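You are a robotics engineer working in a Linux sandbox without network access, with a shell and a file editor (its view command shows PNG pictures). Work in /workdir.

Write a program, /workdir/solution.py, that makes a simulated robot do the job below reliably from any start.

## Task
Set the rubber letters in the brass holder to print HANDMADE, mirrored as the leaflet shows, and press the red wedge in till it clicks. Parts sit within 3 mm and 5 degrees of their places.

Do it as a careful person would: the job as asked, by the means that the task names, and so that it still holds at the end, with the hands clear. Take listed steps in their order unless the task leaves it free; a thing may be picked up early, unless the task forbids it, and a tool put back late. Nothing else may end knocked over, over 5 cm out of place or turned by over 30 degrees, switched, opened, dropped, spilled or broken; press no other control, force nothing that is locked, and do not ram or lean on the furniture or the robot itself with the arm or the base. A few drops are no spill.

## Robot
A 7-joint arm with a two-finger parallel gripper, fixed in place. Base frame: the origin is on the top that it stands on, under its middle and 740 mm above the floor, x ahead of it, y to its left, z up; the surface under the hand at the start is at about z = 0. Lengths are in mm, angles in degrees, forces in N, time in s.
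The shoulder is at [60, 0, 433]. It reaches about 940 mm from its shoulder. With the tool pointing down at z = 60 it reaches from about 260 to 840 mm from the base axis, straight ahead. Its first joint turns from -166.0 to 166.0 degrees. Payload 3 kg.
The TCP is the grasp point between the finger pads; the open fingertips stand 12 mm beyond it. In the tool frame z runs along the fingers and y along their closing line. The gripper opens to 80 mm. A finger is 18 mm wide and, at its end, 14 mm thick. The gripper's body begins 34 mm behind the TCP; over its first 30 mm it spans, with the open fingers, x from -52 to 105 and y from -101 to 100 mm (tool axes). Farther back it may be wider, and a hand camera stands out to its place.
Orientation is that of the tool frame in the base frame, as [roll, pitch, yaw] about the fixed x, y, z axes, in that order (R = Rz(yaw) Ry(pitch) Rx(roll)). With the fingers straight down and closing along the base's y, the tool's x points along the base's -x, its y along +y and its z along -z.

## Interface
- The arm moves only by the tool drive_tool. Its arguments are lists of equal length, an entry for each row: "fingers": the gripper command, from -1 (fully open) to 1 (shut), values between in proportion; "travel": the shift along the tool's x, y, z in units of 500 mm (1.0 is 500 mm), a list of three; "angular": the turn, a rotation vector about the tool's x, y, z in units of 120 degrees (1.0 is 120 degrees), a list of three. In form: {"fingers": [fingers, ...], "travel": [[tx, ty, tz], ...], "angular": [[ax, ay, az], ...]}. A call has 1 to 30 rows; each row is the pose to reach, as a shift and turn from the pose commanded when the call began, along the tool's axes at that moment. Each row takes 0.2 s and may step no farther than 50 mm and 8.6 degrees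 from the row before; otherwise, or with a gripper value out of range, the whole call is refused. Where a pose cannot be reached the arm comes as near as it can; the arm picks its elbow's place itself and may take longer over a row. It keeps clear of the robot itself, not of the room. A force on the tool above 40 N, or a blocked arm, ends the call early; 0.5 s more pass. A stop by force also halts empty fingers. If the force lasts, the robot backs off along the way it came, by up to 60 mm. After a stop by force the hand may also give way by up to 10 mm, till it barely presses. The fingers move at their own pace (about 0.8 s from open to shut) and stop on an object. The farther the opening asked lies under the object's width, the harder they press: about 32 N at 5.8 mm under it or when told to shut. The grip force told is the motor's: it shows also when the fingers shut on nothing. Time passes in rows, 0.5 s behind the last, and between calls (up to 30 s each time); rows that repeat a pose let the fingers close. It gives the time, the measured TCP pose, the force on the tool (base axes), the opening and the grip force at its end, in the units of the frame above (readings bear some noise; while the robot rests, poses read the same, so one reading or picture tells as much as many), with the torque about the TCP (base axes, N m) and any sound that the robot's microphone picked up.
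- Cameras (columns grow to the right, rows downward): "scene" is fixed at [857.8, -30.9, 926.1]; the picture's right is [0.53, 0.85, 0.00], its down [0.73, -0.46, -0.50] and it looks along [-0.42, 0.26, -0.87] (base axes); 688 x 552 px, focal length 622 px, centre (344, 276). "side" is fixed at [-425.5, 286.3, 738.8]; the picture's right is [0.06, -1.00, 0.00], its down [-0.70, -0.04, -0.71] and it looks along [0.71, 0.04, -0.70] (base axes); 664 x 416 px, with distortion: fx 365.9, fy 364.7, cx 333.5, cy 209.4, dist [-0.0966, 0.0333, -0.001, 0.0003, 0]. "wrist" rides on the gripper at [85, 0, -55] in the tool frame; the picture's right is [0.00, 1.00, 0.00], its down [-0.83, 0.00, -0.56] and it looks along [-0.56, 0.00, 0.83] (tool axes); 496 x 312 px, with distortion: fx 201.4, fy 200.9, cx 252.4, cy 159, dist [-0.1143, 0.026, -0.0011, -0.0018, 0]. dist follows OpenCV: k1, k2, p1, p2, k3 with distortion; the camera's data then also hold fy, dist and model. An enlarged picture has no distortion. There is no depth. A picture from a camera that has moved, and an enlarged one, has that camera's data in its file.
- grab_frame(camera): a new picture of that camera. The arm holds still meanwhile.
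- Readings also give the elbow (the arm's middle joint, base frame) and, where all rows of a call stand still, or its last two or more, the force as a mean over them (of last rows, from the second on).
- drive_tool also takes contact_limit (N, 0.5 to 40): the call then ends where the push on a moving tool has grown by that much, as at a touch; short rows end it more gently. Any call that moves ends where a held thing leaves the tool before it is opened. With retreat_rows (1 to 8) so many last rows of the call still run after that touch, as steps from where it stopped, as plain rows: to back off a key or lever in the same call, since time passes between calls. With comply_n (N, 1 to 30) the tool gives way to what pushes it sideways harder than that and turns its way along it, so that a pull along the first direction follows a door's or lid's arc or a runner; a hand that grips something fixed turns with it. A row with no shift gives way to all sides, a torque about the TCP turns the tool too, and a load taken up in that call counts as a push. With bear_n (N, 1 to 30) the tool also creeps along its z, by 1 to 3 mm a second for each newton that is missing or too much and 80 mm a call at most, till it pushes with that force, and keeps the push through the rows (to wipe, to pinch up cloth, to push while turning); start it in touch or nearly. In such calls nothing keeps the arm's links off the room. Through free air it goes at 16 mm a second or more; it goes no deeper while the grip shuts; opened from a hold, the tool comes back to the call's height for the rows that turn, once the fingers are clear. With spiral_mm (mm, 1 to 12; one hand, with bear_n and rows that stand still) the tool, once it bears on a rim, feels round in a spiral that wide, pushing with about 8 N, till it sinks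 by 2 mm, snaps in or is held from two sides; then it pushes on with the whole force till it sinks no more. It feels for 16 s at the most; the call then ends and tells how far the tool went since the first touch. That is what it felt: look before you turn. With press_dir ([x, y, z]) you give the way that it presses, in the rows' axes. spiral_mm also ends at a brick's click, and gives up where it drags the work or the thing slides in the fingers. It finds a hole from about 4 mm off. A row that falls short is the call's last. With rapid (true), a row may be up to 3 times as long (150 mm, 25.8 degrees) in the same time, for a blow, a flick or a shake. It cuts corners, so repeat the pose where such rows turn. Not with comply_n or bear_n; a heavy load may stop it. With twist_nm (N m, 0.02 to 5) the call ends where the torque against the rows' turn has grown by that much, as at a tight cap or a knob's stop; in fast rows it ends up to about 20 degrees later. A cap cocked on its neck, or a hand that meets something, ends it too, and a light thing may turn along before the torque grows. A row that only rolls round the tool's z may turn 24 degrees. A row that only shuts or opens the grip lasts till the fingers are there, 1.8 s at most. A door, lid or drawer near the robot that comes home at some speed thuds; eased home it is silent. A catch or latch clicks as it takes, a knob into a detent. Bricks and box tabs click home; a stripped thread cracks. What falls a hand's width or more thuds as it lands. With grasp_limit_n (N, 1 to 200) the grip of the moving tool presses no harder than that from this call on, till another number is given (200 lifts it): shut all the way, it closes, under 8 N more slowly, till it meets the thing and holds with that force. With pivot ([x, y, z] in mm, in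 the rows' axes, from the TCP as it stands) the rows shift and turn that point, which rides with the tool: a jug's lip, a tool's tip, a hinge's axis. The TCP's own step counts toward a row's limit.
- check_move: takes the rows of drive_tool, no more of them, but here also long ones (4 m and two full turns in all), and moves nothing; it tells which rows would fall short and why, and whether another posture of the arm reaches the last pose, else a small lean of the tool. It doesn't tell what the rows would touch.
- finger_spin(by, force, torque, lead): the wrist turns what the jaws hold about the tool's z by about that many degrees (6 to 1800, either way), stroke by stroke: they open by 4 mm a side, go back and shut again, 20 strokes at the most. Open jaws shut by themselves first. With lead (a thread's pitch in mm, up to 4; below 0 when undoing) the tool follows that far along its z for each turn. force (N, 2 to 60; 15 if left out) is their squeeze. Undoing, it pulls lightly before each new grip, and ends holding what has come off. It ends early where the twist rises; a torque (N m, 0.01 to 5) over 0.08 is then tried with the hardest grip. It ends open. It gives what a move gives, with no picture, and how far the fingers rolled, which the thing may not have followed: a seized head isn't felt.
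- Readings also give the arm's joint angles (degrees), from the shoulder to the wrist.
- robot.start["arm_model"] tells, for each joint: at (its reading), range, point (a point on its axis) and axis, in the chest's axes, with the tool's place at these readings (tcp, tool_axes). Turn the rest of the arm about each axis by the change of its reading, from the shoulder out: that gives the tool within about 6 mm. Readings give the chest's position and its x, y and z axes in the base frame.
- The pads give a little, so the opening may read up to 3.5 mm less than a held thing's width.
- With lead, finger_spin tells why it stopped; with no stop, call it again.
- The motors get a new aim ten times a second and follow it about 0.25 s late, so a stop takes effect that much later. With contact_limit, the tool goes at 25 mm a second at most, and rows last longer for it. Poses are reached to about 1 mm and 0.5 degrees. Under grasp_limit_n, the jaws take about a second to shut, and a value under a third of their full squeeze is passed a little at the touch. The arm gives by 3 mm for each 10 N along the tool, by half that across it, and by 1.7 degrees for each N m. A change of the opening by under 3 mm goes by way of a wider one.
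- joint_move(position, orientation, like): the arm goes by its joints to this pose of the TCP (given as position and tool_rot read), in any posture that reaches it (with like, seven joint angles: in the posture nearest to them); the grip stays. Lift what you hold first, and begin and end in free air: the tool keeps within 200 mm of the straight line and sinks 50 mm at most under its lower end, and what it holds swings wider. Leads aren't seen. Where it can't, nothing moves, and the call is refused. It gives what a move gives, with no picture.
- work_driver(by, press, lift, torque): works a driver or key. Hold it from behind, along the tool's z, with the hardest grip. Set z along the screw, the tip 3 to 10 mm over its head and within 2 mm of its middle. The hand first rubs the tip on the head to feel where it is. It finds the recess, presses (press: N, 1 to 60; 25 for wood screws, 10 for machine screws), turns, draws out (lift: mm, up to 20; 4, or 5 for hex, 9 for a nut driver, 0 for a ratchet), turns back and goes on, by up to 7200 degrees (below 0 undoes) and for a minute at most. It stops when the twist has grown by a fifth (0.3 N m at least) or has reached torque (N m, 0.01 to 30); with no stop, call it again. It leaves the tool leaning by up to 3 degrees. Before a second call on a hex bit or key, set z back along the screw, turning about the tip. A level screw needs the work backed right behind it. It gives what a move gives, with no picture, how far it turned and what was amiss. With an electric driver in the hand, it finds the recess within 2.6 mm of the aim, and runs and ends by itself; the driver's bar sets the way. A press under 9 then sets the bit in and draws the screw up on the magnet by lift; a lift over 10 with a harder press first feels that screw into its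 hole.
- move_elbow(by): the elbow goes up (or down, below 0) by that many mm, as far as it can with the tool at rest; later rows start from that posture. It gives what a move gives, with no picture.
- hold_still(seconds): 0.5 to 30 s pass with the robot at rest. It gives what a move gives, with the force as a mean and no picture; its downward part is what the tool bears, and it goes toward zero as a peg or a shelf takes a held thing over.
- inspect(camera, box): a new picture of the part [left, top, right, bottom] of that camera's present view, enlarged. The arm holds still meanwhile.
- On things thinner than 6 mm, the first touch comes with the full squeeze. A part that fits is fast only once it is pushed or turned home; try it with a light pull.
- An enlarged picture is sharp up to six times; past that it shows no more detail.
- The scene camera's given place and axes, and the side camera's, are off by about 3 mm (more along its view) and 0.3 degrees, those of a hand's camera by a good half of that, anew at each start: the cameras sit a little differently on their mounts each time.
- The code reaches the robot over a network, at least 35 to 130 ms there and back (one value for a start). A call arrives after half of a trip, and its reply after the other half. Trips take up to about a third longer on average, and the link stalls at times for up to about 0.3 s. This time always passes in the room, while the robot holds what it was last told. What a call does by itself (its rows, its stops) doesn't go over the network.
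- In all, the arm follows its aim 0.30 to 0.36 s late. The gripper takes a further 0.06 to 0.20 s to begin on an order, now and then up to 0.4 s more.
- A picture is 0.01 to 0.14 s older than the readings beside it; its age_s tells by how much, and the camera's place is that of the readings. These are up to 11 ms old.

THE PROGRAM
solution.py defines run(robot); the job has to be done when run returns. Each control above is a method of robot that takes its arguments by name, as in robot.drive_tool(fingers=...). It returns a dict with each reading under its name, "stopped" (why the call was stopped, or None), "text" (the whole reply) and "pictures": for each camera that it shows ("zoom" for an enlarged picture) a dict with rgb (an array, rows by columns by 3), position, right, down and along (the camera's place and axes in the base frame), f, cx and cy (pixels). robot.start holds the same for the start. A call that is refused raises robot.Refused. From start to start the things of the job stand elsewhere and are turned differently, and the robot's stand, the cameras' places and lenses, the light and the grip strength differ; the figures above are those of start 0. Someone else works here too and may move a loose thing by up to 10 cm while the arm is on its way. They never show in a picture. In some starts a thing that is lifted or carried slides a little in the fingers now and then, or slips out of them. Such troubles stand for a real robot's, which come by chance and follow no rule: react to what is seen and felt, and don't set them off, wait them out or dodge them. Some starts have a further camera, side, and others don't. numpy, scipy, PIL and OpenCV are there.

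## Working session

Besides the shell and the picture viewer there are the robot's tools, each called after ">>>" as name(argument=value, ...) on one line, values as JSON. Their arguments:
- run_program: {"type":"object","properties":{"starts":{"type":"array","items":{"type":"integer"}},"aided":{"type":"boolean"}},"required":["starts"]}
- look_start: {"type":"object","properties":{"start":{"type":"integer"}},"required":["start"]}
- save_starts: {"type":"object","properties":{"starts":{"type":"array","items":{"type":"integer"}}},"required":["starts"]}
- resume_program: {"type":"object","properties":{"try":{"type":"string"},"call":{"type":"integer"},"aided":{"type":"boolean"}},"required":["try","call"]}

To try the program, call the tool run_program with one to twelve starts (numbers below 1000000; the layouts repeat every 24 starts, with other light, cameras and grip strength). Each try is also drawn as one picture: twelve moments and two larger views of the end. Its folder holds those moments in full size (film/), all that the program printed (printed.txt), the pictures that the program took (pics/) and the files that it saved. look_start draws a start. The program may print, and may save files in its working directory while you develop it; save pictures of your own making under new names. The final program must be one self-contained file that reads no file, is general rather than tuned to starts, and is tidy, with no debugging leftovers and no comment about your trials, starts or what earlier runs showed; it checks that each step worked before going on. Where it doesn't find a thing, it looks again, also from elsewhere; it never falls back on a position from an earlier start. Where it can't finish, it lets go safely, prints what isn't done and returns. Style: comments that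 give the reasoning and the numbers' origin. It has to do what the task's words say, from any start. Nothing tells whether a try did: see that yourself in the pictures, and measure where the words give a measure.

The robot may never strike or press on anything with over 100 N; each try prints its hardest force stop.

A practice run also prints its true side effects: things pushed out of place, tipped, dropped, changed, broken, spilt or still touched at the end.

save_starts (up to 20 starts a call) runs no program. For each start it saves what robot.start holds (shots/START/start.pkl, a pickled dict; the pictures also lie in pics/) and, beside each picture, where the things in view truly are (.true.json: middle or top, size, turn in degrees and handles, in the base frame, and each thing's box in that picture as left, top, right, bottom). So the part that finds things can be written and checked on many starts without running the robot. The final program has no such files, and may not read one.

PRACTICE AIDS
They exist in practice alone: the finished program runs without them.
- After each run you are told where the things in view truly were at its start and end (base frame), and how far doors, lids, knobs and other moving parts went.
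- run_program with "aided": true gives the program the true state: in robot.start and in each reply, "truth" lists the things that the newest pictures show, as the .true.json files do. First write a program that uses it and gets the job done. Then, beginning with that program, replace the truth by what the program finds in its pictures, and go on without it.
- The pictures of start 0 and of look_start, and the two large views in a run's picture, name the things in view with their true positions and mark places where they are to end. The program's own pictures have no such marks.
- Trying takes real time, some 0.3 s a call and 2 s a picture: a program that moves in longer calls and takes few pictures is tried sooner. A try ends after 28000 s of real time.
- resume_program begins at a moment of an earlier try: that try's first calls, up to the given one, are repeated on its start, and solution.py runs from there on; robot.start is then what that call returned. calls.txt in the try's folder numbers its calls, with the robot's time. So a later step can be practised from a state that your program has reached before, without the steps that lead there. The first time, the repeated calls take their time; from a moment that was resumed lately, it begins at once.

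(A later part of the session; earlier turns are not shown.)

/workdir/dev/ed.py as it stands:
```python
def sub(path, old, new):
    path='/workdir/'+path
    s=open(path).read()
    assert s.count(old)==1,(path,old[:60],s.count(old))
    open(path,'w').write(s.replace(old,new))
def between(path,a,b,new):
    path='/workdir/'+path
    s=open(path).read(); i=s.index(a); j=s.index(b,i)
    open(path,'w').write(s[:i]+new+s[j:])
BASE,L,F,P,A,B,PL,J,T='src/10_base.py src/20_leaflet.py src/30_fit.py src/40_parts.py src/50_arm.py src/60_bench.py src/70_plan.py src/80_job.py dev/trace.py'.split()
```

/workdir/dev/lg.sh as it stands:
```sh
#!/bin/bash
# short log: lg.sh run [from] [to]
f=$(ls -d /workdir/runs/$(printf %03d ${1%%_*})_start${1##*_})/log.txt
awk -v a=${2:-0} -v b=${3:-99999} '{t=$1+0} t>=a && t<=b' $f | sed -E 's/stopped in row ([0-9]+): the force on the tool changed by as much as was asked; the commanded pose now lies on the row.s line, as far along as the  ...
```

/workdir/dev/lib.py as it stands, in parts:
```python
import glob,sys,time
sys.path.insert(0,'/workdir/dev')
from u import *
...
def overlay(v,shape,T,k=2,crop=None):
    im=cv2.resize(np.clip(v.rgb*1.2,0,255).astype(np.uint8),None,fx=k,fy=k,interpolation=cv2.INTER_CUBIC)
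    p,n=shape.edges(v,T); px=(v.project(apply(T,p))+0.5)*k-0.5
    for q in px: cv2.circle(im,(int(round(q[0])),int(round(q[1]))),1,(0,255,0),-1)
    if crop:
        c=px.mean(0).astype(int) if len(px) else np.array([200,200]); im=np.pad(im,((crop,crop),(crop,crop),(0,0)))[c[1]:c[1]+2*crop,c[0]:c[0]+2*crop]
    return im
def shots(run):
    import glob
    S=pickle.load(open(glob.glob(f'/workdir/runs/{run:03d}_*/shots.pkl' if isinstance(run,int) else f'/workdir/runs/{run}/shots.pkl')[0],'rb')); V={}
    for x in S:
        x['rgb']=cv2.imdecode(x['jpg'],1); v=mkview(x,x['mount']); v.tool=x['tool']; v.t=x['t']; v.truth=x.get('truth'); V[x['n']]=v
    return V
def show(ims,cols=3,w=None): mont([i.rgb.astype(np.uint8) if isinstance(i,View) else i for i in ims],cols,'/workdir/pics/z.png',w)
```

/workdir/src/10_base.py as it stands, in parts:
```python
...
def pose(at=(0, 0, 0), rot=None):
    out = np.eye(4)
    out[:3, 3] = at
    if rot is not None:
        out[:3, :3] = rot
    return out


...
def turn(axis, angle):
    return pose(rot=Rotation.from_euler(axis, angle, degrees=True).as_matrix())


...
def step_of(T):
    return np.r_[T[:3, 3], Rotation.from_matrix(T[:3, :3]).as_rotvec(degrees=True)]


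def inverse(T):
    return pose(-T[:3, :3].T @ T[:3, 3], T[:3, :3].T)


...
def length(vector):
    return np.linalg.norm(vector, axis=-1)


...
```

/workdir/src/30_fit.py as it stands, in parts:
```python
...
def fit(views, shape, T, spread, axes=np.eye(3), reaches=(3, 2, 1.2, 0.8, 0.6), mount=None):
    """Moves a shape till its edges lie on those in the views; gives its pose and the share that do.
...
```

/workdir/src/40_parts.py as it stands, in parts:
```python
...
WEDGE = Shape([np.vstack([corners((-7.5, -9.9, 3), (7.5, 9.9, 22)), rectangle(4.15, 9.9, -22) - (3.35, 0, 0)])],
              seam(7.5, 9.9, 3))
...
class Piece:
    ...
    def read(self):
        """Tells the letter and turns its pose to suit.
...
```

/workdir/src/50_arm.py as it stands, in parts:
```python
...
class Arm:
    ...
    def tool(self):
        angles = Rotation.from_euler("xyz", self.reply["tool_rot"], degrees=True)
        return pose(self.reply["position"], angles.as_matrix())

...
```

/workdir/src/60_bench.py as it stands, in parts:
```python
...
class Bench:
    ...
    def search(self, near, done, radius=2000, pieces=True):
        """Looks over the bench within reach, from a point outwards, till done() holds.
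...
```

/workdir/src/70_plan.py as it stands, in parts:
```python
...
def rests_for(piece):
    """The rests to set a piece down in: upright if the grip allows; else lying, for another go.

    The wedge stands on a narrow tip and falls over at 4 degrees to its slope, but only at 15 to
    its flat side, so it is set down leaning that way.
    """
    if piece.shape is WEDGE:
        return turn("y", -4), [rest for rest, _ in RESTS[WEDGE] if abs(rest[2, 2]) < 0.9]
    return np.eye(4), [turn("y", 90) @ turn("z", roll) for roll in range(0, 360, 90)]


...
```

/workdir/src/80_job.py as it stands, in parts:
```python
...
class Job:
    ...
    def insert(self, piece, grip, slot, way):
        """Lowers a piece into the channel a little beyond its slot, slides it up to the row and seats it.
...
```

```bash
cd /workdir && cat > /tmp/e.py <<'E'
import sys; sys.path.insert(0,'/workdir/dev')
from ed import *
sub(PL,'''    The wedge stands on a narrow tip and falls over at 4 degrees to its slope, but only at 15 to
    its flat side, so it is set down leaning that way.
''','''    The wedge stands on a narrow tip and falls over at 4 degrees to its slope. Let go 1.2 degrees
    to the other side, it rocks back that far; so it is set down in the middle between the two.
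''')
sub(PL,'turn("y", -4)','turn("y", 1.4)')
E
python3 /tmp/e.py; W=200 dev/lg.sh 18_3 690 1400 | head -120
```

```text
 691.4 fit fit_holder #[105] [ 1. 0. 0 0. 0. 0.2] 0.68 ()
 691.4 track_holder -> True [316.9 115.5 0. 0. 0 90.3] err [-0.1 0.5] 0.3
 691.4 fit seated #[106] [ 0.3 0.1 0. -0.2 -0.6 0.3] 0.82 ()
 691.4 seated -> <A [316.7 157.3 27.1] up[0.0, 0.0, 1.0] n1 0.78 0.65 0.78> 
 691.4 fit seated #[107] [ 1. 0.1 0.1 -0.3 -0.2 -0.1] 0.91 ()
 691.4 seated -> <H [316.4 178. 27.1] up[0.0, 0.0, 1.0] n1 0.81 0.30 0.29> 
 691.4 check_row -> True 
 699.0 see -> True #108 <wedge [780.5 346.5 7.7] up[1.0, 0.0, 0.0] n2 > truth wedge err [-0.5 -0.5 0.7]
 699.0 take (<wedge [780.5 346.5 7.7] up[1.0, 0.0, 0.0] n2 >, Grip(w44 [ 8.5 -2. 0. 64.3 -76.6 -76.6] J[27. 71. -1. 59. -2. 40. 14.]))
 710.2 see -> True #110 <R [737.5 264.9 24.1] up[0.0, 0.0, 1.0] n2 0.56 0.26 0.51> truth ter r err [ 0.5 -1.1 0.1]
 713.0 see -> True #111 <wedge [780.5 346.3 7.7] up[1.0, 0.0, 0.0] n3 > truth wedge err [-0.5 -0.7 0.7]
 719.1 see -> True #112 <wedge [780.9 346.5 7.5] up[1.0, 0.0, 0.0] n4 > truth wedge err [-0.1 -0.5 0.5]
 727.4 STOP touch r14 [780.4, 346.2, 19.5] [1.6, 0.1, 0.4] 56.4 []
 733.8 take (<wedge [780.9 346.5 7.5] up[1.0, 0.0, 0.0] n4 >, Grip(w39 [ 10.5 -1. -1.7 -26.1 -68.3 18.3] K J[ 31. 71. -12. 59. 40. 42. 107.]))
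 751.6 see -> True #114 <wedge [780.7 346.4 7.5] up[1.0, 0.0, 0.0] n5 > truth wedge err [-0.3 -0.6 0.5]
 758.3 see -> True #115 <wedge [780.5 346.4 7.5] up[1.0, 0.0, 0.0] n6 > truth wedge err [-0.5 -0.6 0.5]
 781.7 fit refit #[117] [-0.1 0 0. 0.3 -1. 0 ] 0.90 ()
 781.7 set_down (<wedge [780.5 346.4 7.5] up[1.0, 0.0, 0.0] n6 >, Grip(w39 [ 10.6 0. -2.5 0. -68.8 0. ] K J[ 31. 71. -12. 59. 40. 42. 107.]), Place([474.3 257.7 7.5 -18.8 -88.6 -18.8] False))
 789.8 STOP touch r10 [475.8, 257.2, 18.4] [-0.6, -0.2, 0.5] 19.1 []
 796.7 see -> True #118 <wedge? [473.9 257.9 7.6] up[1.0, 0.0, 0.0] n1 > truth wedge err [-0.1 -0.1 0.6]
 805.0 see -> True #119 <wedge [473.9 258.1 7.6] up[1.0, 0.0, 0.0] n2 > truth wedge err [-0.1 0.1 0.6]
 805.0 take (<wedge [473.9 258.1 7.6] up[1.0, 0.0, 0.0] n2 >, Grip(w20 [ 10.5 0. 15. 0 -120. 0 ] J[ 89. 48. -41. 142. 5. -7. 78.]))
 817.6 ARM gap 23 call [ 96. 41. -48. 146. 6. -2. 74.] [460.2, 264.2, 140.1]
 820.0 see -> True #121 <wedge [473.5 257.9 7.7] up[1.0, 0.0, 0.0] n3 > truth wedge err [-0.5 -0.1 0.7]
 826.1 see -> True #122 <wedge [473.6 257.8 7.6] up[1.0, 0.0, 0.0] n4 > truth wedge err [-0.4 -0.2 0.6]
 853.0 fit fit_holder #[123] [0 -0.3 0. 0 0 -0.2] 0.71 ()
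 853.0 track_holder -> True [316.3 114.7 0. 0. 0 90.4] err [-0.7 -0.3] 0.4
 853.0 REFUSED call {'position': [309.0524262577337, 205.29041351228318, 107.91136677467182], 'orientation': [161.40152044881395, 9.20976252389944, -88.10217005364338], 'like': [30.10022049038772, 18.
 868.3 fit refit #[125] [ 0.4 0. -1.6 0 -0.5 0. ] 0.78 ()
 868.3 fit refit #[125] [ 0.4 0. -1.6 0 -0.5 0. ] 0.78 ()
 883.5 STOP touch r9 [316.5, 206.6, 64.8] [0.2, -0.9, 2.2] 19.5 []
 894.1 STOP touch r9 [315.0, 205.5, 65.3] [-0.9, -0.6, 3.2] 19.5 []
 904.7 STOP touch r8 [317.2, 206.3, 64.7] [-0.1, -0.4, 1.8] 19.5 []
 915.4 STOP touch r8 [313.0, 207.0, 65.4] [0.6, 0.4, 1.9] 19.5 []
 922.6 STOP touch r9 [318.3, 207.9, 65.0] [-0.4, -0.8, 1.4] 19.5 []
 931.3 STOP touch r9 [315.6, 210.7, 65.4] [0.2, -0.3, 1.9] 19.5 []
 942.0 STOP touch r8 [315.1, 208.7, 65.3] [0.4, 0.2, 1.1] 19.5 []
 949.0 STOP touch r9 [318.1, 210.0, 65.2] [1.0, -0.3, 2.2] 19.5 []
 953.6 insert -> False 
 953.6 check_row ()
 959.8 fit fit_holder #[126] [ 0.5 0.3 0. 0. 0 -0.2] 0.69 ()
 959.8 track_holder -> True [316.4 115.7 0. 0. 0 90.2] err [-0.6 0.7] 0.2
 959.8 fit seated #[127] [ 0. -0.1 -0.2 0.1 -0.1 0.2] 0.67 ()
 959.8 seated -> <E [316.9 37.2 27. ] up[0.0, 0.0, 1.0] n1 0.59 0.23 0.30> 
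 959.8 fit seated #[128] [ 0.1 0. -0.1 -0.2 -0.1 0. ] 0.80 ()
 959.8 seated -> <D [316.7 57.2 27.1] up[0.0, 0.0, 1.0] n1 0.80 0.15 0.42> 
 959.8 fit seated #[129] [ 0.3 -0.1 -0.1 0. -0.8 0.4] 0.73 ()
 959.8 seated -> <A [316.9 77.5 27.1] up[0.0, 0.0, 1.0] n1 0.78 0.64 0.78> 
 963.4 fit fit_holder #[130] [0.1 0.2 0. 0. 0. 0.1] 0.72 ()
 963.4 track_holder -> True [316.8 115.6 0. 0. 0 90.3] err [-0.2 0.6] 0.3
 963.4 fit seated #[131] [ 0.2 0.2 0.1 -0.2 -0.1 0.1] 0.81 ()
 963.4 seated -> <M [316.7 97.2 27. ] up[0.0, 0.0, 1.0] n1 0.72 0.31 0.58> 
 963.4 fit seated #[132] [ 0.3 0.1 0 -0.2 -0.2 0.1] 0.76 ()
 963.4 seated -> <D [316.8 117.4 27.1] up[0.0, 0.0, 1.0] n1 0.74 0.12 0.37> 
 963.4 fit seated #[133] [ 0.3 0.2 0.3 -0.4 -1. 0.2] 0.75 ()
 963.4 seated -> <N [316.4 137.4 27.2] up[0.0, 0.0, 1.0] n1 0.81 0.29 0.26> 
 967.0 fit fit_holder #[134] [ 0. 0 0 0. 0. 0.1] 0.70 ()
 967.0 track_holder -> True [317.2 115.2 0. 0. 0 90.3] err [0.2 0.2] 0.3
 967.0 fit seated #[135] [ 0.3 0.1 0.1 -0.2 -0.4 0.2] 0.78 ()
 967.0 seated -> <A [316.9 156.9 27.1] up[0.0, 0.0, 1.0] n1 0.78 0.65 0.78> 
 967.0 fit seated #[136] [ 1. 0.1 0.1 -0.2 -0.2 -0.1] 0.90 ()
 967.0 seated -> <H [316.7 177.7 27.1] up[0.0, 0.0, 1.0] n1 0.80 0.29 0.29> 
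 967.0 check_row -> True 
 973.3 fit fit_holder #[137] [0 -0.3 0. 0 0 -0.1] 0.68 ()
 973.3 track_holder -> True [316.7 115.3 0. 0. 0 90.3] err [-0.3 0.3] 0.3
 982.9 fit refit #[139] [-0.3 -0.1 0.7 0. 0 -0.1] 0.95 ()
 995.0 STOP touch r8 [317.0, 207.0, 65.1] [-1.1, -1.2, 1.3] 19.5 []
1001.5 STOP touch r8 [315.1, 206.6, 65.3] [-0.8, -0.1, 1.6] 19.5 []
1011.1 STOP touch r8 [317.2, 207.6, 65.1] [-0.2, -2.0, 0.2] 19.5 []
1019.1 STOP touch r8 [314.7, 208.2, 65.4] [0.7, -0.9, 0.8] 19.5 []
1026.8 STOP touch r9 [318.8, 207.9, 65.3] [-0.9, 0.5, 1.9] 19.5 []
1032.4 STOP touch r8 [316.6, 209.9, 65.4] [-0.6, -0.1, 4.2] 19.5 []
1042.8 STOP touch r9 [316.1, 210.2, 65.5] [0.5, -0.8, 2.0] 19.5 []
1048.3 STOP touch r7 [317.4, 210.0, 65.4] [-0.3, -0.3, 1.3] 19.5 []
1052.9 insert -> False 
1052.9 check_row ()
1059.0 fit fit_holder #[140] [ 0.5 0.3 0 0. 0 -0.1] 0.69 ()
1059.0 track_holder -> True [316.6 115.5 0. 0. 0 90.3] err [-0.4 0.5] 0.3
1059.0 fit seated #[141] [ 0. 0 -0.1 0 -0.1 0. ] 0.68 ()
1059.0 seated -> <E [317.1 37.1 27. ] up[0.0, 0.0, 1.0] n1 0.60 0.24 0.31> 
1059.0 fit seated #[142] [ 0.1 0.1 0.1 -0.4 -0.3 0. ] 0.71 ()
1059.0 seated -> <D [316.8 57.1 27.1] up[0.0, 0.0, 1.0] n1 0.80 0.14 0.42> 
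1059.0 fit seated #[143] [ 0.3 -0.2 -0.1 0. -0.9 0.4] 0.71 ()
1059.0 seated -> <A [317.1 77.3 27.1] up[0.0, 0.0, 1.0] n1 0.78 0.65 0.78> 
1062.5 fit fit_holder #[144] [ 0.1 0. 0. 0. 0 0.2] 0.73 ()
1062.5 track_holder -> True [316.6 115.5 0. 0. 0 90.3] err [-0.4 0.5] 0.3
1062.5 fit seated #[145] [ 0.2 0.3 0.2 -0.3 0 0. ] 0.82 ()
1062.5 seated -> <M [316.3 97.2 27. ] up[0.0, 0.0, 1.0] n1 0.71 0.32 0.58> 
1062.5 fit seated #[146] [ 0.2 0.1 0 -0.2 0 0. ] 0.78 ()
1062.5 seated -> <D [316.5 117.2 27. ] up[0.0, 0.0, 1.0] n1 0.75 0.12 0.38> 
1062.5 fit seated #[147] [ 0.1 0.2 0.3 -0.3 -0.3 0.2] 0.76 ()
1062.5 seated -> <N [316.2 137.2 27.1] up[0.0, 0.0, 1.0] n1 0.80 0.28 0.26> 
1065.8 fit fit_holder #[148] [ 0.8 0 0 0. 0 0.1] 0.69 ()
1065.8 track_holder -> True [317.1 115.2 0. 0. 0 90.3] err [0.1 0.2] 0.3
1065.8 fit seated #[149] [ 0.4 0.1 0. -0.2 -0.5 0.1] 0.78 ()
1065.8 seated -> <A [316.9 157.1 27.1] up[0.0, 0.0, 1.0] n1 0.79 0.67 0.79> 
1065.8 fit seated #[150] [ 1.1 0.1 0.1 -0.2 -0.1 0 ] 0.93 ()
1065.8 seated -> <H [316.7 177.8 27.1] up[0.0, 0.0, 1.0] n1 0.80 0.30 0.29> 
1065.8 check_row -> True 
1074.5 fit refit #[152] [ 0.2 -0.3 -0.1 0.1 -0.1 -0.1] 0.94 ()
1074.5 set_down (<wedge [473.6 257.8 7.6] up[1.0, 0.0, 0.0] n4 >, Grip(w20 [ 9.5 0.1 21.6 0. -132. 0. ] J[ 89. 48. -41. 142. 5. -7. 78.]), Place([418.3 145.7 22.5 0.8 -3.9 24. ] False))
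1083.7 STOP touch r16 [426.4, 149.1, 40.9] [-0.1, -0.6, 0.7] 19.5 []
1090.4 see -> True #153 <wedge? [412.1 142.9 7.5] up[1.0, 0.0, 0.0] n1 > truth wedge err [ 0.1 -0.1 0.5]
1100.6 see -> True #154 <wedge [412. 143. 7.6] up[1.0, 0.0, 0.0] n2 > truth wedge err [ 0. 0 0.6]
1100.6 take (<wedge [412. 143. 7.6] up[1.0, 0.0, 0.0] n2 >, Grip(w20 [ 8.5 0. 2. -127.3 0. 127.3] J[ 21. 26. 1. 155. 0. -1. -182.]))
1113.7 see -> True #156 <wedge [411.7 143. 7.7] up[1.0, 0.0, 0.0] n3 > truth wedge err [-0.3 0 0.7]
1120.4 see -> True #157 <wedge [411.4 143. 7.7] up[1.0, 0.0, 0.0] n4 > truth wedge err [-0.6 0 0.7]
1138.0 fit refit #[159] [-0.3 0.3 0.6 0.1 -0.7 0. ] 0.85 ()
1138.0 set_down (<wedge [411.4 143. 7.7] up[1.0, 0.0, 0.0] n4 >, Grip(w20 [ 7.5 -0.3 1.5 -126.6 0 128. ] J[ 21. 26. 1. 155. 0. -1. -182.]), Place([446.3 201.7 7.5 -18.8 -88.6 -18.8] False))
1146.0 STOP touch r10 [445.5, 201.5, 15.5] [-0.5, -0.3, 0.0] 19.6 []
1152.7 see -> True #160 <wedge? [447.6 201.1 7.5] up[1.0, 0.0, 0.0] n1 > truth wedge err [-0.4 0.1 0.5]
1159.4 see -> True #161 <wedge [447.5 200.8 7.5] up[1.0, 0.0, 0.0] n2 > truth wedge err [-0.5 -0.2 0.5]
1159.4 take (<wedge [447.5 200.8 7.5] up[1.0, 0.0, 0.0] n2 >, Grip(w20 [ 10.5 0 15. 0 -120. 0 ] J[ 86. 46. -37. 151. 15. -15. 68.]))
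1177.1 ARM gap 35 call [ 94. 38. -43. 154. 30. -9. 53.] [434.2, 207.0, 140.1]
1179.6 see -> True #163 <wedge [447.5 200.7 7.6] up[1.0, 0.0, 0.0] n3 > truth wedge err [-0.5 -0.3 0.6]
1186.1 see -> True #164 <wedge [447.6 200.6 7.6] up[1.0, 0.0, 0.0] n4 > truth wedge err [-0.4 -0.4 0.6]
1204.8 ARM gap 61 call [113. 33. -64. 158. 24. 0 55.] [434.5, 207.0, 200.3]
1212.4 fit fit_holder #[165] [ 0.1 -0.3 0. 0. 0 -0.1] 0.74 ()
1212.4 track_holder -> True [316.7 115.6 0. 0. 0 90.4] err [-0.3 0.6] 0.4
1212.4 REFUSED call {'position': [309.1164207691514, 211.35652094395738, 122.01132701754506], 'orientation': [161.57578020976086, 10.70957868790518, -87.07636806110061], 'like': [29.74340984027142, 16
```

```bash
cd /workdir && W=200 dev/lg.sh 18_3 1212 1400 | head -30; cat > /tmp/a.py <<'E'
exec(open('/workdir/dev/lib.py').read())
V=shots('018_start3')
ims=[]
def H(s): return inverse(pose(s[:3],Rotation.from_rotvec(s[3:],degrees=True).as_matrix()))
for n in (125,139,152):
    v=V[n]; print(n,v.t,step_of(v.tool),[ (t['name'],t['centre'],{k:t[k] for k in t if k not in('name','centre','box')}) for t in v.truth if 'wedge' in t['name']])
    for h in ([10.5,0,15,0,-120,0],[9.5,0.1,21.6,0,-132,0]):
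        T=v.tool@H(h); T2,s=fit([v],WEDGE,T,(2, 0.3, 2, 0.3, 4, 0.3), v.tool[:3,:3], (2.5, 1.6, 1, 0.7, 0.5)); print(T2[:3,3],np.degrees(np.arccos(T2[2,2])),s,step_of(inverse(T2)@v.tool))
        ims.append(cv2.resize(overlay(v,WEDGE,T2),(620,390)))
show(ims,2)
E
OMP_NUM_THREADS=1 python3 /tmp/a.py
```

```text
1212.4 fit fit_holder #[165] [ 0.1 -0.3 0. 0. 0 -0.1] 0.74 ()
1212.4 track_holder -> True [316.7 115.6 0. 0. 0 90.4] err [-0.3 0.6] 0.4
1212.4 REFUSED call {'position': [309.1164207691514, 211.35652094395738, 122.01132701754506], 'orientation': [161.57578020976086, 10.70957868790518, -87.07636806110061], 'like': [29.74340984027142, 16
1228.0 fit refit #[167] [ 0. 0 -1.5 0. 0.2 0 ] 0.87 ()
1238.1 STOP touch r8 [316.7, 207.3, 60.4] [0.8, 0.2, 0.2] 19.5 []
1247.3 STOP touch r7 [315.2, 207.8, 61.7] [0.2, -0.2, 2.0] 19.5 []
1255.5 STOP touch r6 [317.9, 205.0, 55.8] [-0.1, 0.0, 0.0] 19.5 []
1259.5 STOP touch r12 [317.1, 206.3, 45.9] [-1.0, 2.8, -2.7] 19.5 ['heard: snap']
1266.5 insert -> True 
1266.5 fit seated #[168] [ 0.5 -0.5 0. 0.4 0.7 0.1] 0.88 ()
1266.5 seated -> <wedge? [316.7 195.6 31.1] up[0.0, 0.0, 1.0] n1 > 
1266.5 confirm -> True 
1266.5 check_row ()
1274.3 fit fit_holder #[169] [-0.2 0.2 0. 0. 0 0 ] 0.67 ()
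1274.3 track_holder -> True [316.7 115.5 0. 0. 0 90.3] err [-0.3 0.5] 0.3
1274.3 fit seated #[170] [ 0. 0 -0.1 -0.1 -0.4 0.2] 0.69 ()
1274.3 seated -> <E [317.2 37. 27.1] up[0.0, 0.0, 1.0] n1 0.60 0.25 0.31> 
1274.3 fit seated #[171] [ 0.1 0.1 0. -0.4 -0.2 0.1] 0.79 ()
1274.3 seated -> <D [317. 57.1 27.1] up[0.0, 0.0, 1.0] n1 0.80 0.16 0.43> 
1274.3 fit seated #[172] [ 0.2 -0.1 0. 0 -0.7 0.3] 0.68 ()
1274.3 seated -> <A [317.1 77.1 27.1] up[0.0, 0.0, 1.0] n1 0.79 0.67 0.79> 
1277.8 fit fit_holder #[173] [0.1 0.1 0. 0. 0. 0. ] 0.67 ()
1277.8 track_holder -> True [316.7 115.3 0. 0. 0 90.2] err [-0.3 0.3] 0.2
1277.8 fit seated #[174] [ 0.2 0.2 0.1 -0.3 0 0.1] 0.83 ()
1277.8 seated -> <M [316.6 97.1 27.1] up[0.0, 0.0, 1.0] n1 0.71 0.31 0.58> 
1277.8 fit seated #[175] [ 0.3 0.1 -0.1 -0.1 -0.3 0. ] 0.74 ()
1277.8 seated -> <D [316.7 117.1 27.1] up[0.0, 0.0, 1.0] n1 0.75 0.12 0.37> 
1277.8 fit seated #[176] [ 0.2 0.1 0.2 -0.5 -0.8 0.1] 0.77 ()
1277.8 seated -> <N [316.4 137. 27.2] up[0.0, 0.0, 1.0] n1 0.81 0.29 0.26> 
1281.3 fit fit_holder #[177] [ 0.1 0.2 0 0. 0. 0. ] 0.76 ()
125 868.3 [315.8  203.1  110.1   91.19 -90.49  52.49] [('red wedge', [316.0, 194.0, 94.0], {'size': [15.0, 20.0, 44.0], 'yaw': 90.0, 'tilt': 0, 'foot_top_z': [72.0, 116.0]})]
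[315.9  193.09  94.95] 0.6860516355849986 0.8504375350646342 [   9.83    0.05   15.27    0.02 -120.78    0.02]
[315.84 189.54  91.29] 11.976100590528915 0.9469276195953262 [   9.36   -0.08   21.22   -0.08 -132.08   -0.1 ]
139 982.9 [316.9  204.2  116.2   99.32 -98.63  44.12] [('red wedge', [317.0, 198.0, 98.0], {'size': [15.0, 20.0, 44.0], 'yaw': 90.0, 'tilt': 12, 'foot_top_z': [75.0, 121.0]})]
[317.04 198.69  96.83] 11.753844886497587 0.878215348352583 [   9.34    0.11   17.84   -0.05 -120.35    0.03]
[316.92 194.52  94.81] 0.057039051992131724 0.9420953625199101 [   9.68   -0.06   21.39    0.05 -132.11   -0.05]
152 1074.5 [ 425.3   149.    116.9    28.47 -133.5    11.21] [('red wedge', [421.0, 147.0, 99.0], {'size': [15.0, 20.0, 44.0], 'yaw': 24.0, 'tilt': 16, 'foot_top_z': [76.0, 122.0]})]
[421.81 147.24  96.76] 15.752427384687481 0.8970158858145779 [   9.22    0.28   18.32   -0.1  -120.25    0.07]
[418.07 145.62  94.73] 4.000454628995037 0.9461588306461848 [   9.51    0.26   21.56    0.07 -132.01    0.09]
```

View /workdir/pics/z.png

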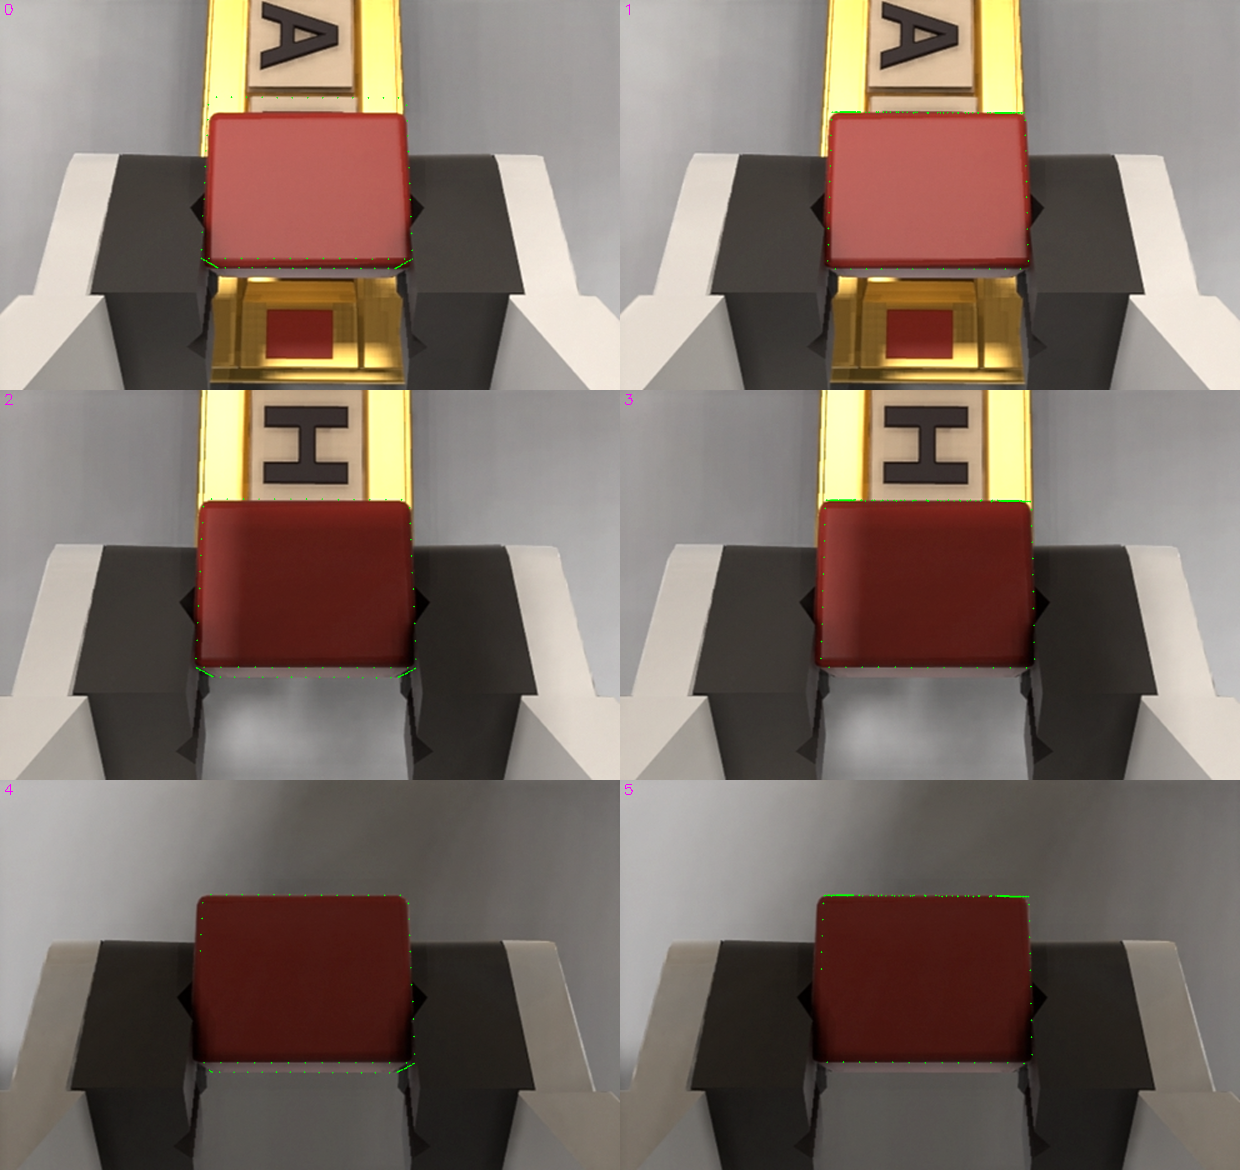

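```bash
cd /workdir && cat > /tmp/b.py <<'E'
exec(open('/workdir/dev/lib.py').read())
import re
def H(s): return inverse(pose(s[:3],Rotation.from_rotvec(s[3:],degrees=True).as_matrix()))
def vec(l): return np.array(re.search(r'Grip\(w\d+ \[([^\]]*)\]',l).group(1).split(),float)
rows=[]
for r in sorted(glob.glob('/workdir/runs/01[378]_*/log.txt')):
    L=open(r).read().splitlines(); a=None
    for l in L:
        if 'see_hold (' in l: a=vec(l); nm=re.search(r'<(\w+)',l).group(1); share=None
        elif 'fit refit' in l and share is None: share=float(l.split()[-2]); pic=re.search(r'#\[(\d+)',l).group(1)
        elif 'see_hold  ->' in l and share:
            b=vec(l); A,B=H(a),H(b); d=step_of(B@inverse(A)); dc=(B-A)[:3,3]
            rows.append((r.split('/')[3],l.split()[0],pic,nm,share,dc,d[4]))
print(len(rows))
for x in rows:
    if length(x[5])>2 or abs(x[6])>2 or x[4]<0.8: print(*x[:5],x[5].round(1),round(x[6],1))
print(np.std([x[6] for x in rows if abs(x[6])<2]), np.std([x[5] for x in rows if length(x[5])<2],0))
E
OMP_NUM_THREADS=1 python3 /tmp/b.py
```

```text
248
017_start0 378.9 60 A 0.76 [-0.6 -0.1  0.5] 0.4
017_start13 397.2 81 D 0.59 [ 4.9 -0.8 -2.5] 11.5
017_start14 508.0 84 A 0.66 [-0.  -0.2  0.2] -0.3
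017_start14 652.8 105 H 0.87 [ 1.3 -0.7  1.8] 1.2
017_start2 776.5 112 A 0.63 [ 1.6 -0.3 -1.5] -0.8
017_start5 554.5 99 H 0.79 [ 1.2  0.2 -1.3] 3.2
017_start6 237.8 56 D 0.72 [ 0.2 -0.2  2.5] -1.4
017_start6 437.1 81 D 0.82 [-0.6 -0.1  2.1] 1.9
017_start6 590.4 101 N 0.81 [-0.8  0.   1.3] 2.1
017_start6 705.6 116 A 0.88 [-0.7 -0.3  1.9] 0.0
017_start7 350.2 76 M 0.86 [-1.   0.2  0.5] 5.4
017_start7 400.9 83 M 0.86 [-1.5 -0.1  2.8] -0.5
017_start7 512.1 98 N 0.9 [-0.4 -0.3  2.2] -0.4
018_start1 341.6 65 D 0.87 [-0.7  0.2  0.1] 2.0
018_start10 685.6 99 H 0.91 [-2.  -0.3  0.3] 0.9
018_start10 766.2 118 wedge 0.93 [-3.  -0.6  0.5] 2.3
018_start11 236.5 53 D 0.89 [-2.   0.2 -0.4] 0.1
018_start11 467.1 74 D 0.83 [-0.  -0.  -0.3] 4.2
018_start11 651.8 94 A 0.79 [-0.1 -0.1 -0.5] 2.9
018_start11 959.6 138 wedge 0.76 [-4.1 -0.3  3.2] -1.3
018_start12 939.0 140 wedge 0.86 [-1.6 -0.2  1.4] -1.0
018_start12 1349.5 182 wedge 0.87 [-2.2  0.2  1.5] -1.7
018_start12 1586.7 205 wedge 0.86 [-2.1  0.1  1.5] -0.9
018_start12 1661.9 212 wedge 0.87 [-2.   0.5  0.7] -1.0
018_start12 1842.3 230 wedge 0.89 [-2.   0.3  1.2] -1.5
018_start12 1931.5 240 wedge 0.85 [-2.5 -0.1  1.8] -1.3
018_start12 2018.7 250 wedge 0.91 [-1.7  0.4  1.1] -0.9
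018_start13 162.7 42 E 0.77 [-3.  -0.2  5.6] 2.2
018_start13 284.0 56 D 0.78 [-1.2 -0.7  1.1] 0.9
018_start15 177.4 44 E 0.86 [-2.1 -0.3  0.4] 0.4
018_start15 238.2 51 D 0.87 [-1.6 -0.4  1.2] 0.9
018_start15 952.4 146 wedge 0.89 [-5.3  0.   1.2] -1.4
018_start15 1288.9 180 wedge 0.55 [-2.1 -0.3  3.4] 1.1
018_start15 1546.9 205 wedge 0.84 [-2.2 -0.1  0.1] -1.6
018_start15 1707.9 221 wedge 0.9 [-2.6 -0.2  1.1] -0.9
018_start15 1943.1 244 wedge 0.55 [3.2 0.2 4.2] 8.3
018_start3 868.3 125 wedge 0.78 [-0.9  0.2  5.9] 12.1
018_start5 136.8 38 E 0.78 [ 0.5 -0.  -0.1] 0.8
018_start5 600.4 100 H 0.82 [ 0.2  0.2 -0.6] 3.3
018_start5 818.2 136 wedge 0.92 [0.6 0.3 0.4] 2.3
018_start9 271.3 55 A 0.72 [-3.6 -0.2  2.8] -6.0
018_start9 713.9 112 A 0.9 [-0.2  0.3  2.7] -0.8
0.8024813741918921 [0.76 0.38 0.57]
```

```bash
cd /workdir && cat > dev/sum.py <<'E'
import sys,glob,re
for pat in sys.argv[1:]:
  for r in sorted(glob.glob(f'/workdir/runs/{pat}*/log.txt'),key=lambda p:(p.split('/')[3][:3],int(p.split('start')[1].split('/')[0]))):
    L=open(r).read().splitlines(); c=lambda s:sum(s in l for l in L)
    pokes=[];n=None
    for l in L:
        if ' insert (' in l: n=0
        elif n is not None and 'STOP' in l: n+=1
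        elif n is not None and ' insert  ->' in l: pokes.append(str(n)+('' if 'True' in l else 'F')); n=None
    gaps=[int(re.search(r'ARM gap (-?\d+)',l).group(1)) for l in L if 'ARM gap' in l]
    F=[max(abs(float(x)) for x in m.group(1).split(',')) for l in L for m in [re.search(r'\] \[([-0-9., ]+)\]',l)] if m and ('STOP' in l or ' force [' in l)]
    pr=open(r.replace('log.txt','printed.txt')).read().strip().splitlines()
    print(r.split('/')[3],'t',L[-1].split()[0],'take',c(' take ('),'ok',c('take  -> Grip'),'down',c('set_down ('),'ins',','.join(pokes),'drag',c('holder_drag'),'TF',c('TRAVEL FAILED'),'PD',c('POSTURE DIFFERS'),'gap',min(gaps or [99]),'F',max(F or [0]),'stock',c('take_stock ('),'|',pr[0][:25],pr[-1][:22],pr[-1].count('array'))
E
python3 dev/sum.py 018; grep -h "ARM gap -\?[0-3] \|ARM gap -\|POSTURE DIFFERS\|TRAVEL FAILED" runs/018_*/log.txt | sed -E 's/ +/ /g' | cut -c1-150 | head -40
```

```text
018_start1 t 664.5 take 9 ok 9 down 0 ins 2,2,2,1,3,1,1,1,2 drag 0 TF 0 PD 0 gap 84 F 12.1 stock 1 | HANDMADE is set, and the  pictures 118 real 1405 0
018_start3 t 1281.3 take 13 ok 12 down 3 ins 2,2,1,2,2,2,1,2,8F,8F,4 drag 0 TF 6 PD 2 gap 23 F 4.2 stock 1 | HANDMADE is set, and the  pictures 180 real 2343 0
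018_start4 t 755.7 take 9 ok 9 down 0 ins 1,1,3,2,1,1,1,1,2 drag 0 TF 0 PD 0 gap 17 F 2.8 stock 1 | HANDMADE is set, and the  pictures 126 real 1549 0
018_start5 t 853.5 take 13 ok 12 down 3 ins 2,2,2,2,1,2,2,3,2 drag 0 TF 0 PD 0 gap 99 F 3.9 stock 2 | HANDMADE is set, and the  pictures 149 real 1764 0
018_start8 t 1148.3 take 14 ok 13 down 2 ins 1,4,2,2,4,2,2,1,1 drag 0 TF 3 PD 2 gap 13 F 3.1 stock 3 | HANDMADE is set, and the  pictures 172 real 2067 2
018_start9 t 937.0 take 14 ok 14 down 5 ins 2,2,1,2,1,2,1,2,1 drag 0 TF 0 PD 1 gap 99 F 2.6 stock 1 | HANDMADE is set, and the  pictures 156 real 1833 0
018_start10 t 803.4 take 10 ok 10 down 1 ins 2,2,2,2,4,4,2,1,1 drag 0 TF 0 PD 2 gap -4 F 3.1 stock 1 | HANDMADE is set, and the  pictures 131 real 1668 0
018_start11 t 1003.1 take 13 ok 12 down 3 ins 2,4,2,3,3,2,1,2,1 drag 0 TF 0 PD 2 gap 37 F 11.4 stock 1 | HANDMADE is set, and the  pictures 151 real 1974 0
018_start12 t 2033.4 take 26 ok 25 down 17 ins 3,2,2,2,1,2,3,3 drag 0 TF 0 PD 0 gap 99 F 1.8 stock 4 | Not finished: wedge could pictures 251 real 3178 0
018_start13 t 908.3 take 13 ok 12 down 3 ins 2,2,2,2,3,3,1,3,2 drag 0 TF 0 PD 0 gap 99 F 5.6 stock 5 | HANDMADE is set, and the  pictures 147 real 1855 0
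018_start15 t 2055.9 take 26 ok 25 down 13 ins 0,1,3,7,4,7,2,4,1,1 drag 0 TF 2 PD 1 gap 84 F 4.1 stock 3 | HANDMADE is set, and the  pictures 265 real 3239 2
018_start23 t 890.7 take 12 ok 9 down 0 ins 2,2,2,1,2,1,1,1,1 drag 0 TF 4 PD 2 gap 15 F 3.1 stock 2 | HANDMADE is set, and the  pictures 139 real 1807 0
 207.3 ARM gap -4 call [ -7. 50. 16. 160. -45. -18. -78.] [241.5, 204.3, 36.2]
 208.5 ARM gap -2 call [ -8. 50. 17. 160. -46. -17. -78.] [241.7, 204.2, 36.2]
 209.6 ARM gap -2 call [ -8. 50. 17. 160. -46. -17. -78.] [241.7, 204.3, 36.2]
 722.0 POSTURE DIFFERS [ 24.8 22.8 17.7 158.7 -1.9 -9. -38.4] [ 26.2 22.9 12.8 158. -17.6 -8.5 -25.7]
 803.4 POSTURE DIFFERS [ 24.8 22.9 17.8 158.7 -1.9 -9. -38.5] [ 27.2 23. 11.7 158.1 -18.6 -9.2 -24.9]
 60.6 POSTURE DIFFERS [ 25.4 25. 2.1 166.7 -0.1 -11.3 -111.3] [ 26.9 25. -1.5 166.6 -8.8 -11.2 -104.5]
 336.3 POSTURE DIFFERS [ 35.6 20. 0.4 167.7 1.2 -7.7 100.9] [ 32.9 20.3 8.3 167.1 21.8 -7.9 85. ]
 625.9 TRAVEL FAILED [ 30.2 19.3 -0. 153. -0. 7.7 -187.4] [ 36.3 23.5 10.1 153. -4.5 1.5 -113.9]
 886.7 TRAVEL FAILED [ 31.2 15.7 -0.6 143.7 -3.3 40.5 -183.8] [ 25.7 29.1 -0.2 123.5 -5.7 39.1 -106.9]
1497.8 POSTURE DIFFERS [-26.2 25.5 25.5 162.8 0. -8.8 -76.1] [-24.7 25.2 21.2 162.5 -12.6 -8.4 -66. ]
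 113.5 POSTURE DIFFERS [ 37.3 3.1 -7.8 157.2 -41.5 19.4 108.7] [ 29. 3. 0.3 157.2 -42. 19.6 109. ]
 183.1 TRAVEL FAILED [ 29.2 55.6 61. 150.1 -63.3 62.3 50.6] [108.3 -5.9 -2.4 159.6 -9. 27.4 -65.9]
 191.6 TRAVEL FAILED [ 21.5 52.2 61.1 157.1 -73.1 49.9 66.9] [108.3 -5.9 -2.4 159.6 -9. 27.4 -65.9]
 709.8 TRAVEL FAILED [ 16. 11.2 -1.1 151.7 -9.7 36.6 -188.9] [ 0.9 51.2 61.1 155.9 -71.1 46.8 -110.6]
 709.8 TRAVEL FAILED [ 9.4 16.5 2.2 160. -9.9 3.5 -191.2] [ 0.9 51.2 61.1 155.9 -71.1 46.8 -110.6]
 852.1 POSTURE DIFFERS [-86.3 38.6 61. 167.4 -93. 42. 33.4] [-15.7 14.5 2.9 169.8 -69.6 8.4 24.2]
 121.3 POSTURE DIFFERS [ 96.9 0.5 -4.3 155.6 -36.9 6.7 -131.4] [ 87.1 0.5 5.4 155.6 -36.8 6.6 -131.5]
 415.1 POSTURE DIFFERS [ 13.3 21.5 21.3 167.9 42.3 -11.1 81.2] [ 14.4 21. 18. 169.2 32.4 -11.3 89.3]
 621.6 TRAVEL FAILED [ -42.7 23.6 29.8 150.9 -149.7 -15.7 45.4] [ 35.5 56.2 55.8 137.2 -123. 83.2 -31.2]
 621.6 TRAVEL FAILED [ -57.7 33.4 31.5 147.5 -150.9 -21.3 32.6] [ 35.5 56.2 55.8 137.2 -123. 83.2 -31.2]
 621.6 TRAVEL FAILED [ 15.3 14.6 14. 166.3 81.7 -3.5 -143.2] [ 35.5 56.2 55.8 137.2 -123. 83.2 -31.2]
 621.6 TRAVEL FAILED [ 15.6 10.2 -7.7 167.2 -68. 11.4 -14.6] [ 35.5 56.2 55.8 137.2 -123. 83.2 -31.2]
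 621.6 TRAVEL FAILED [ -72. 26. 48.9 162.1 -130. -1. 38.5] [ 35.5 56.2 55.8 137.2 -123. 83.2 -31.2]
 621.6 TRAVEL FAILED [ -88.2 38.7 46.4 161.1 -140.9 -2.8 29.5] [ 35.5 56.2 55.8 137.2 -123. 83.2 -31.2]
 66.3 TRAVEL FAILED [ 92. 15.7 30.2 137.1 -0.8 37.5 -137.5] [ 20.6 7.4 -6.7 140.1 -33.5 31.8 -77.4]
 66.3 TRAVEL FAILED [ 98.8 20.2 28.8 129.8 -6.9 42.4 -147.5] [ 20.6 7.4 -6.7 140.1 -33.5 31.8 -77.4]
 115.4 TRAVEL FAILED [ 117.4 16. -4.5 133.8 -14.7 12.2 -152.8] [-120.6 -22.7 -52.1 158.7 -37.8 53.9 -201.4]
 184.5 POSTURE DIFFERS [ -28.2 1.7 5.1 150. 47. 47.9 -141.3] [ -14.7 1.6 -8.4 150. 47.7 48.1 -141.9]
 210.7 POSTURE DIFFERS [ 74.3 5.7 -0.6 165.9 98. -20.5 -23.9] [ 65.7 5.6 7.7 166.1 97.1 -21.1 -23.2]
 92.1 POSTURE DIFFERS [ 85.8 -0.4 -2.3 158.5 -21.9 3.1 -154.9] [ 63.7 -0.4 20. 158.6 -20.9 2.8 -155.7]
```

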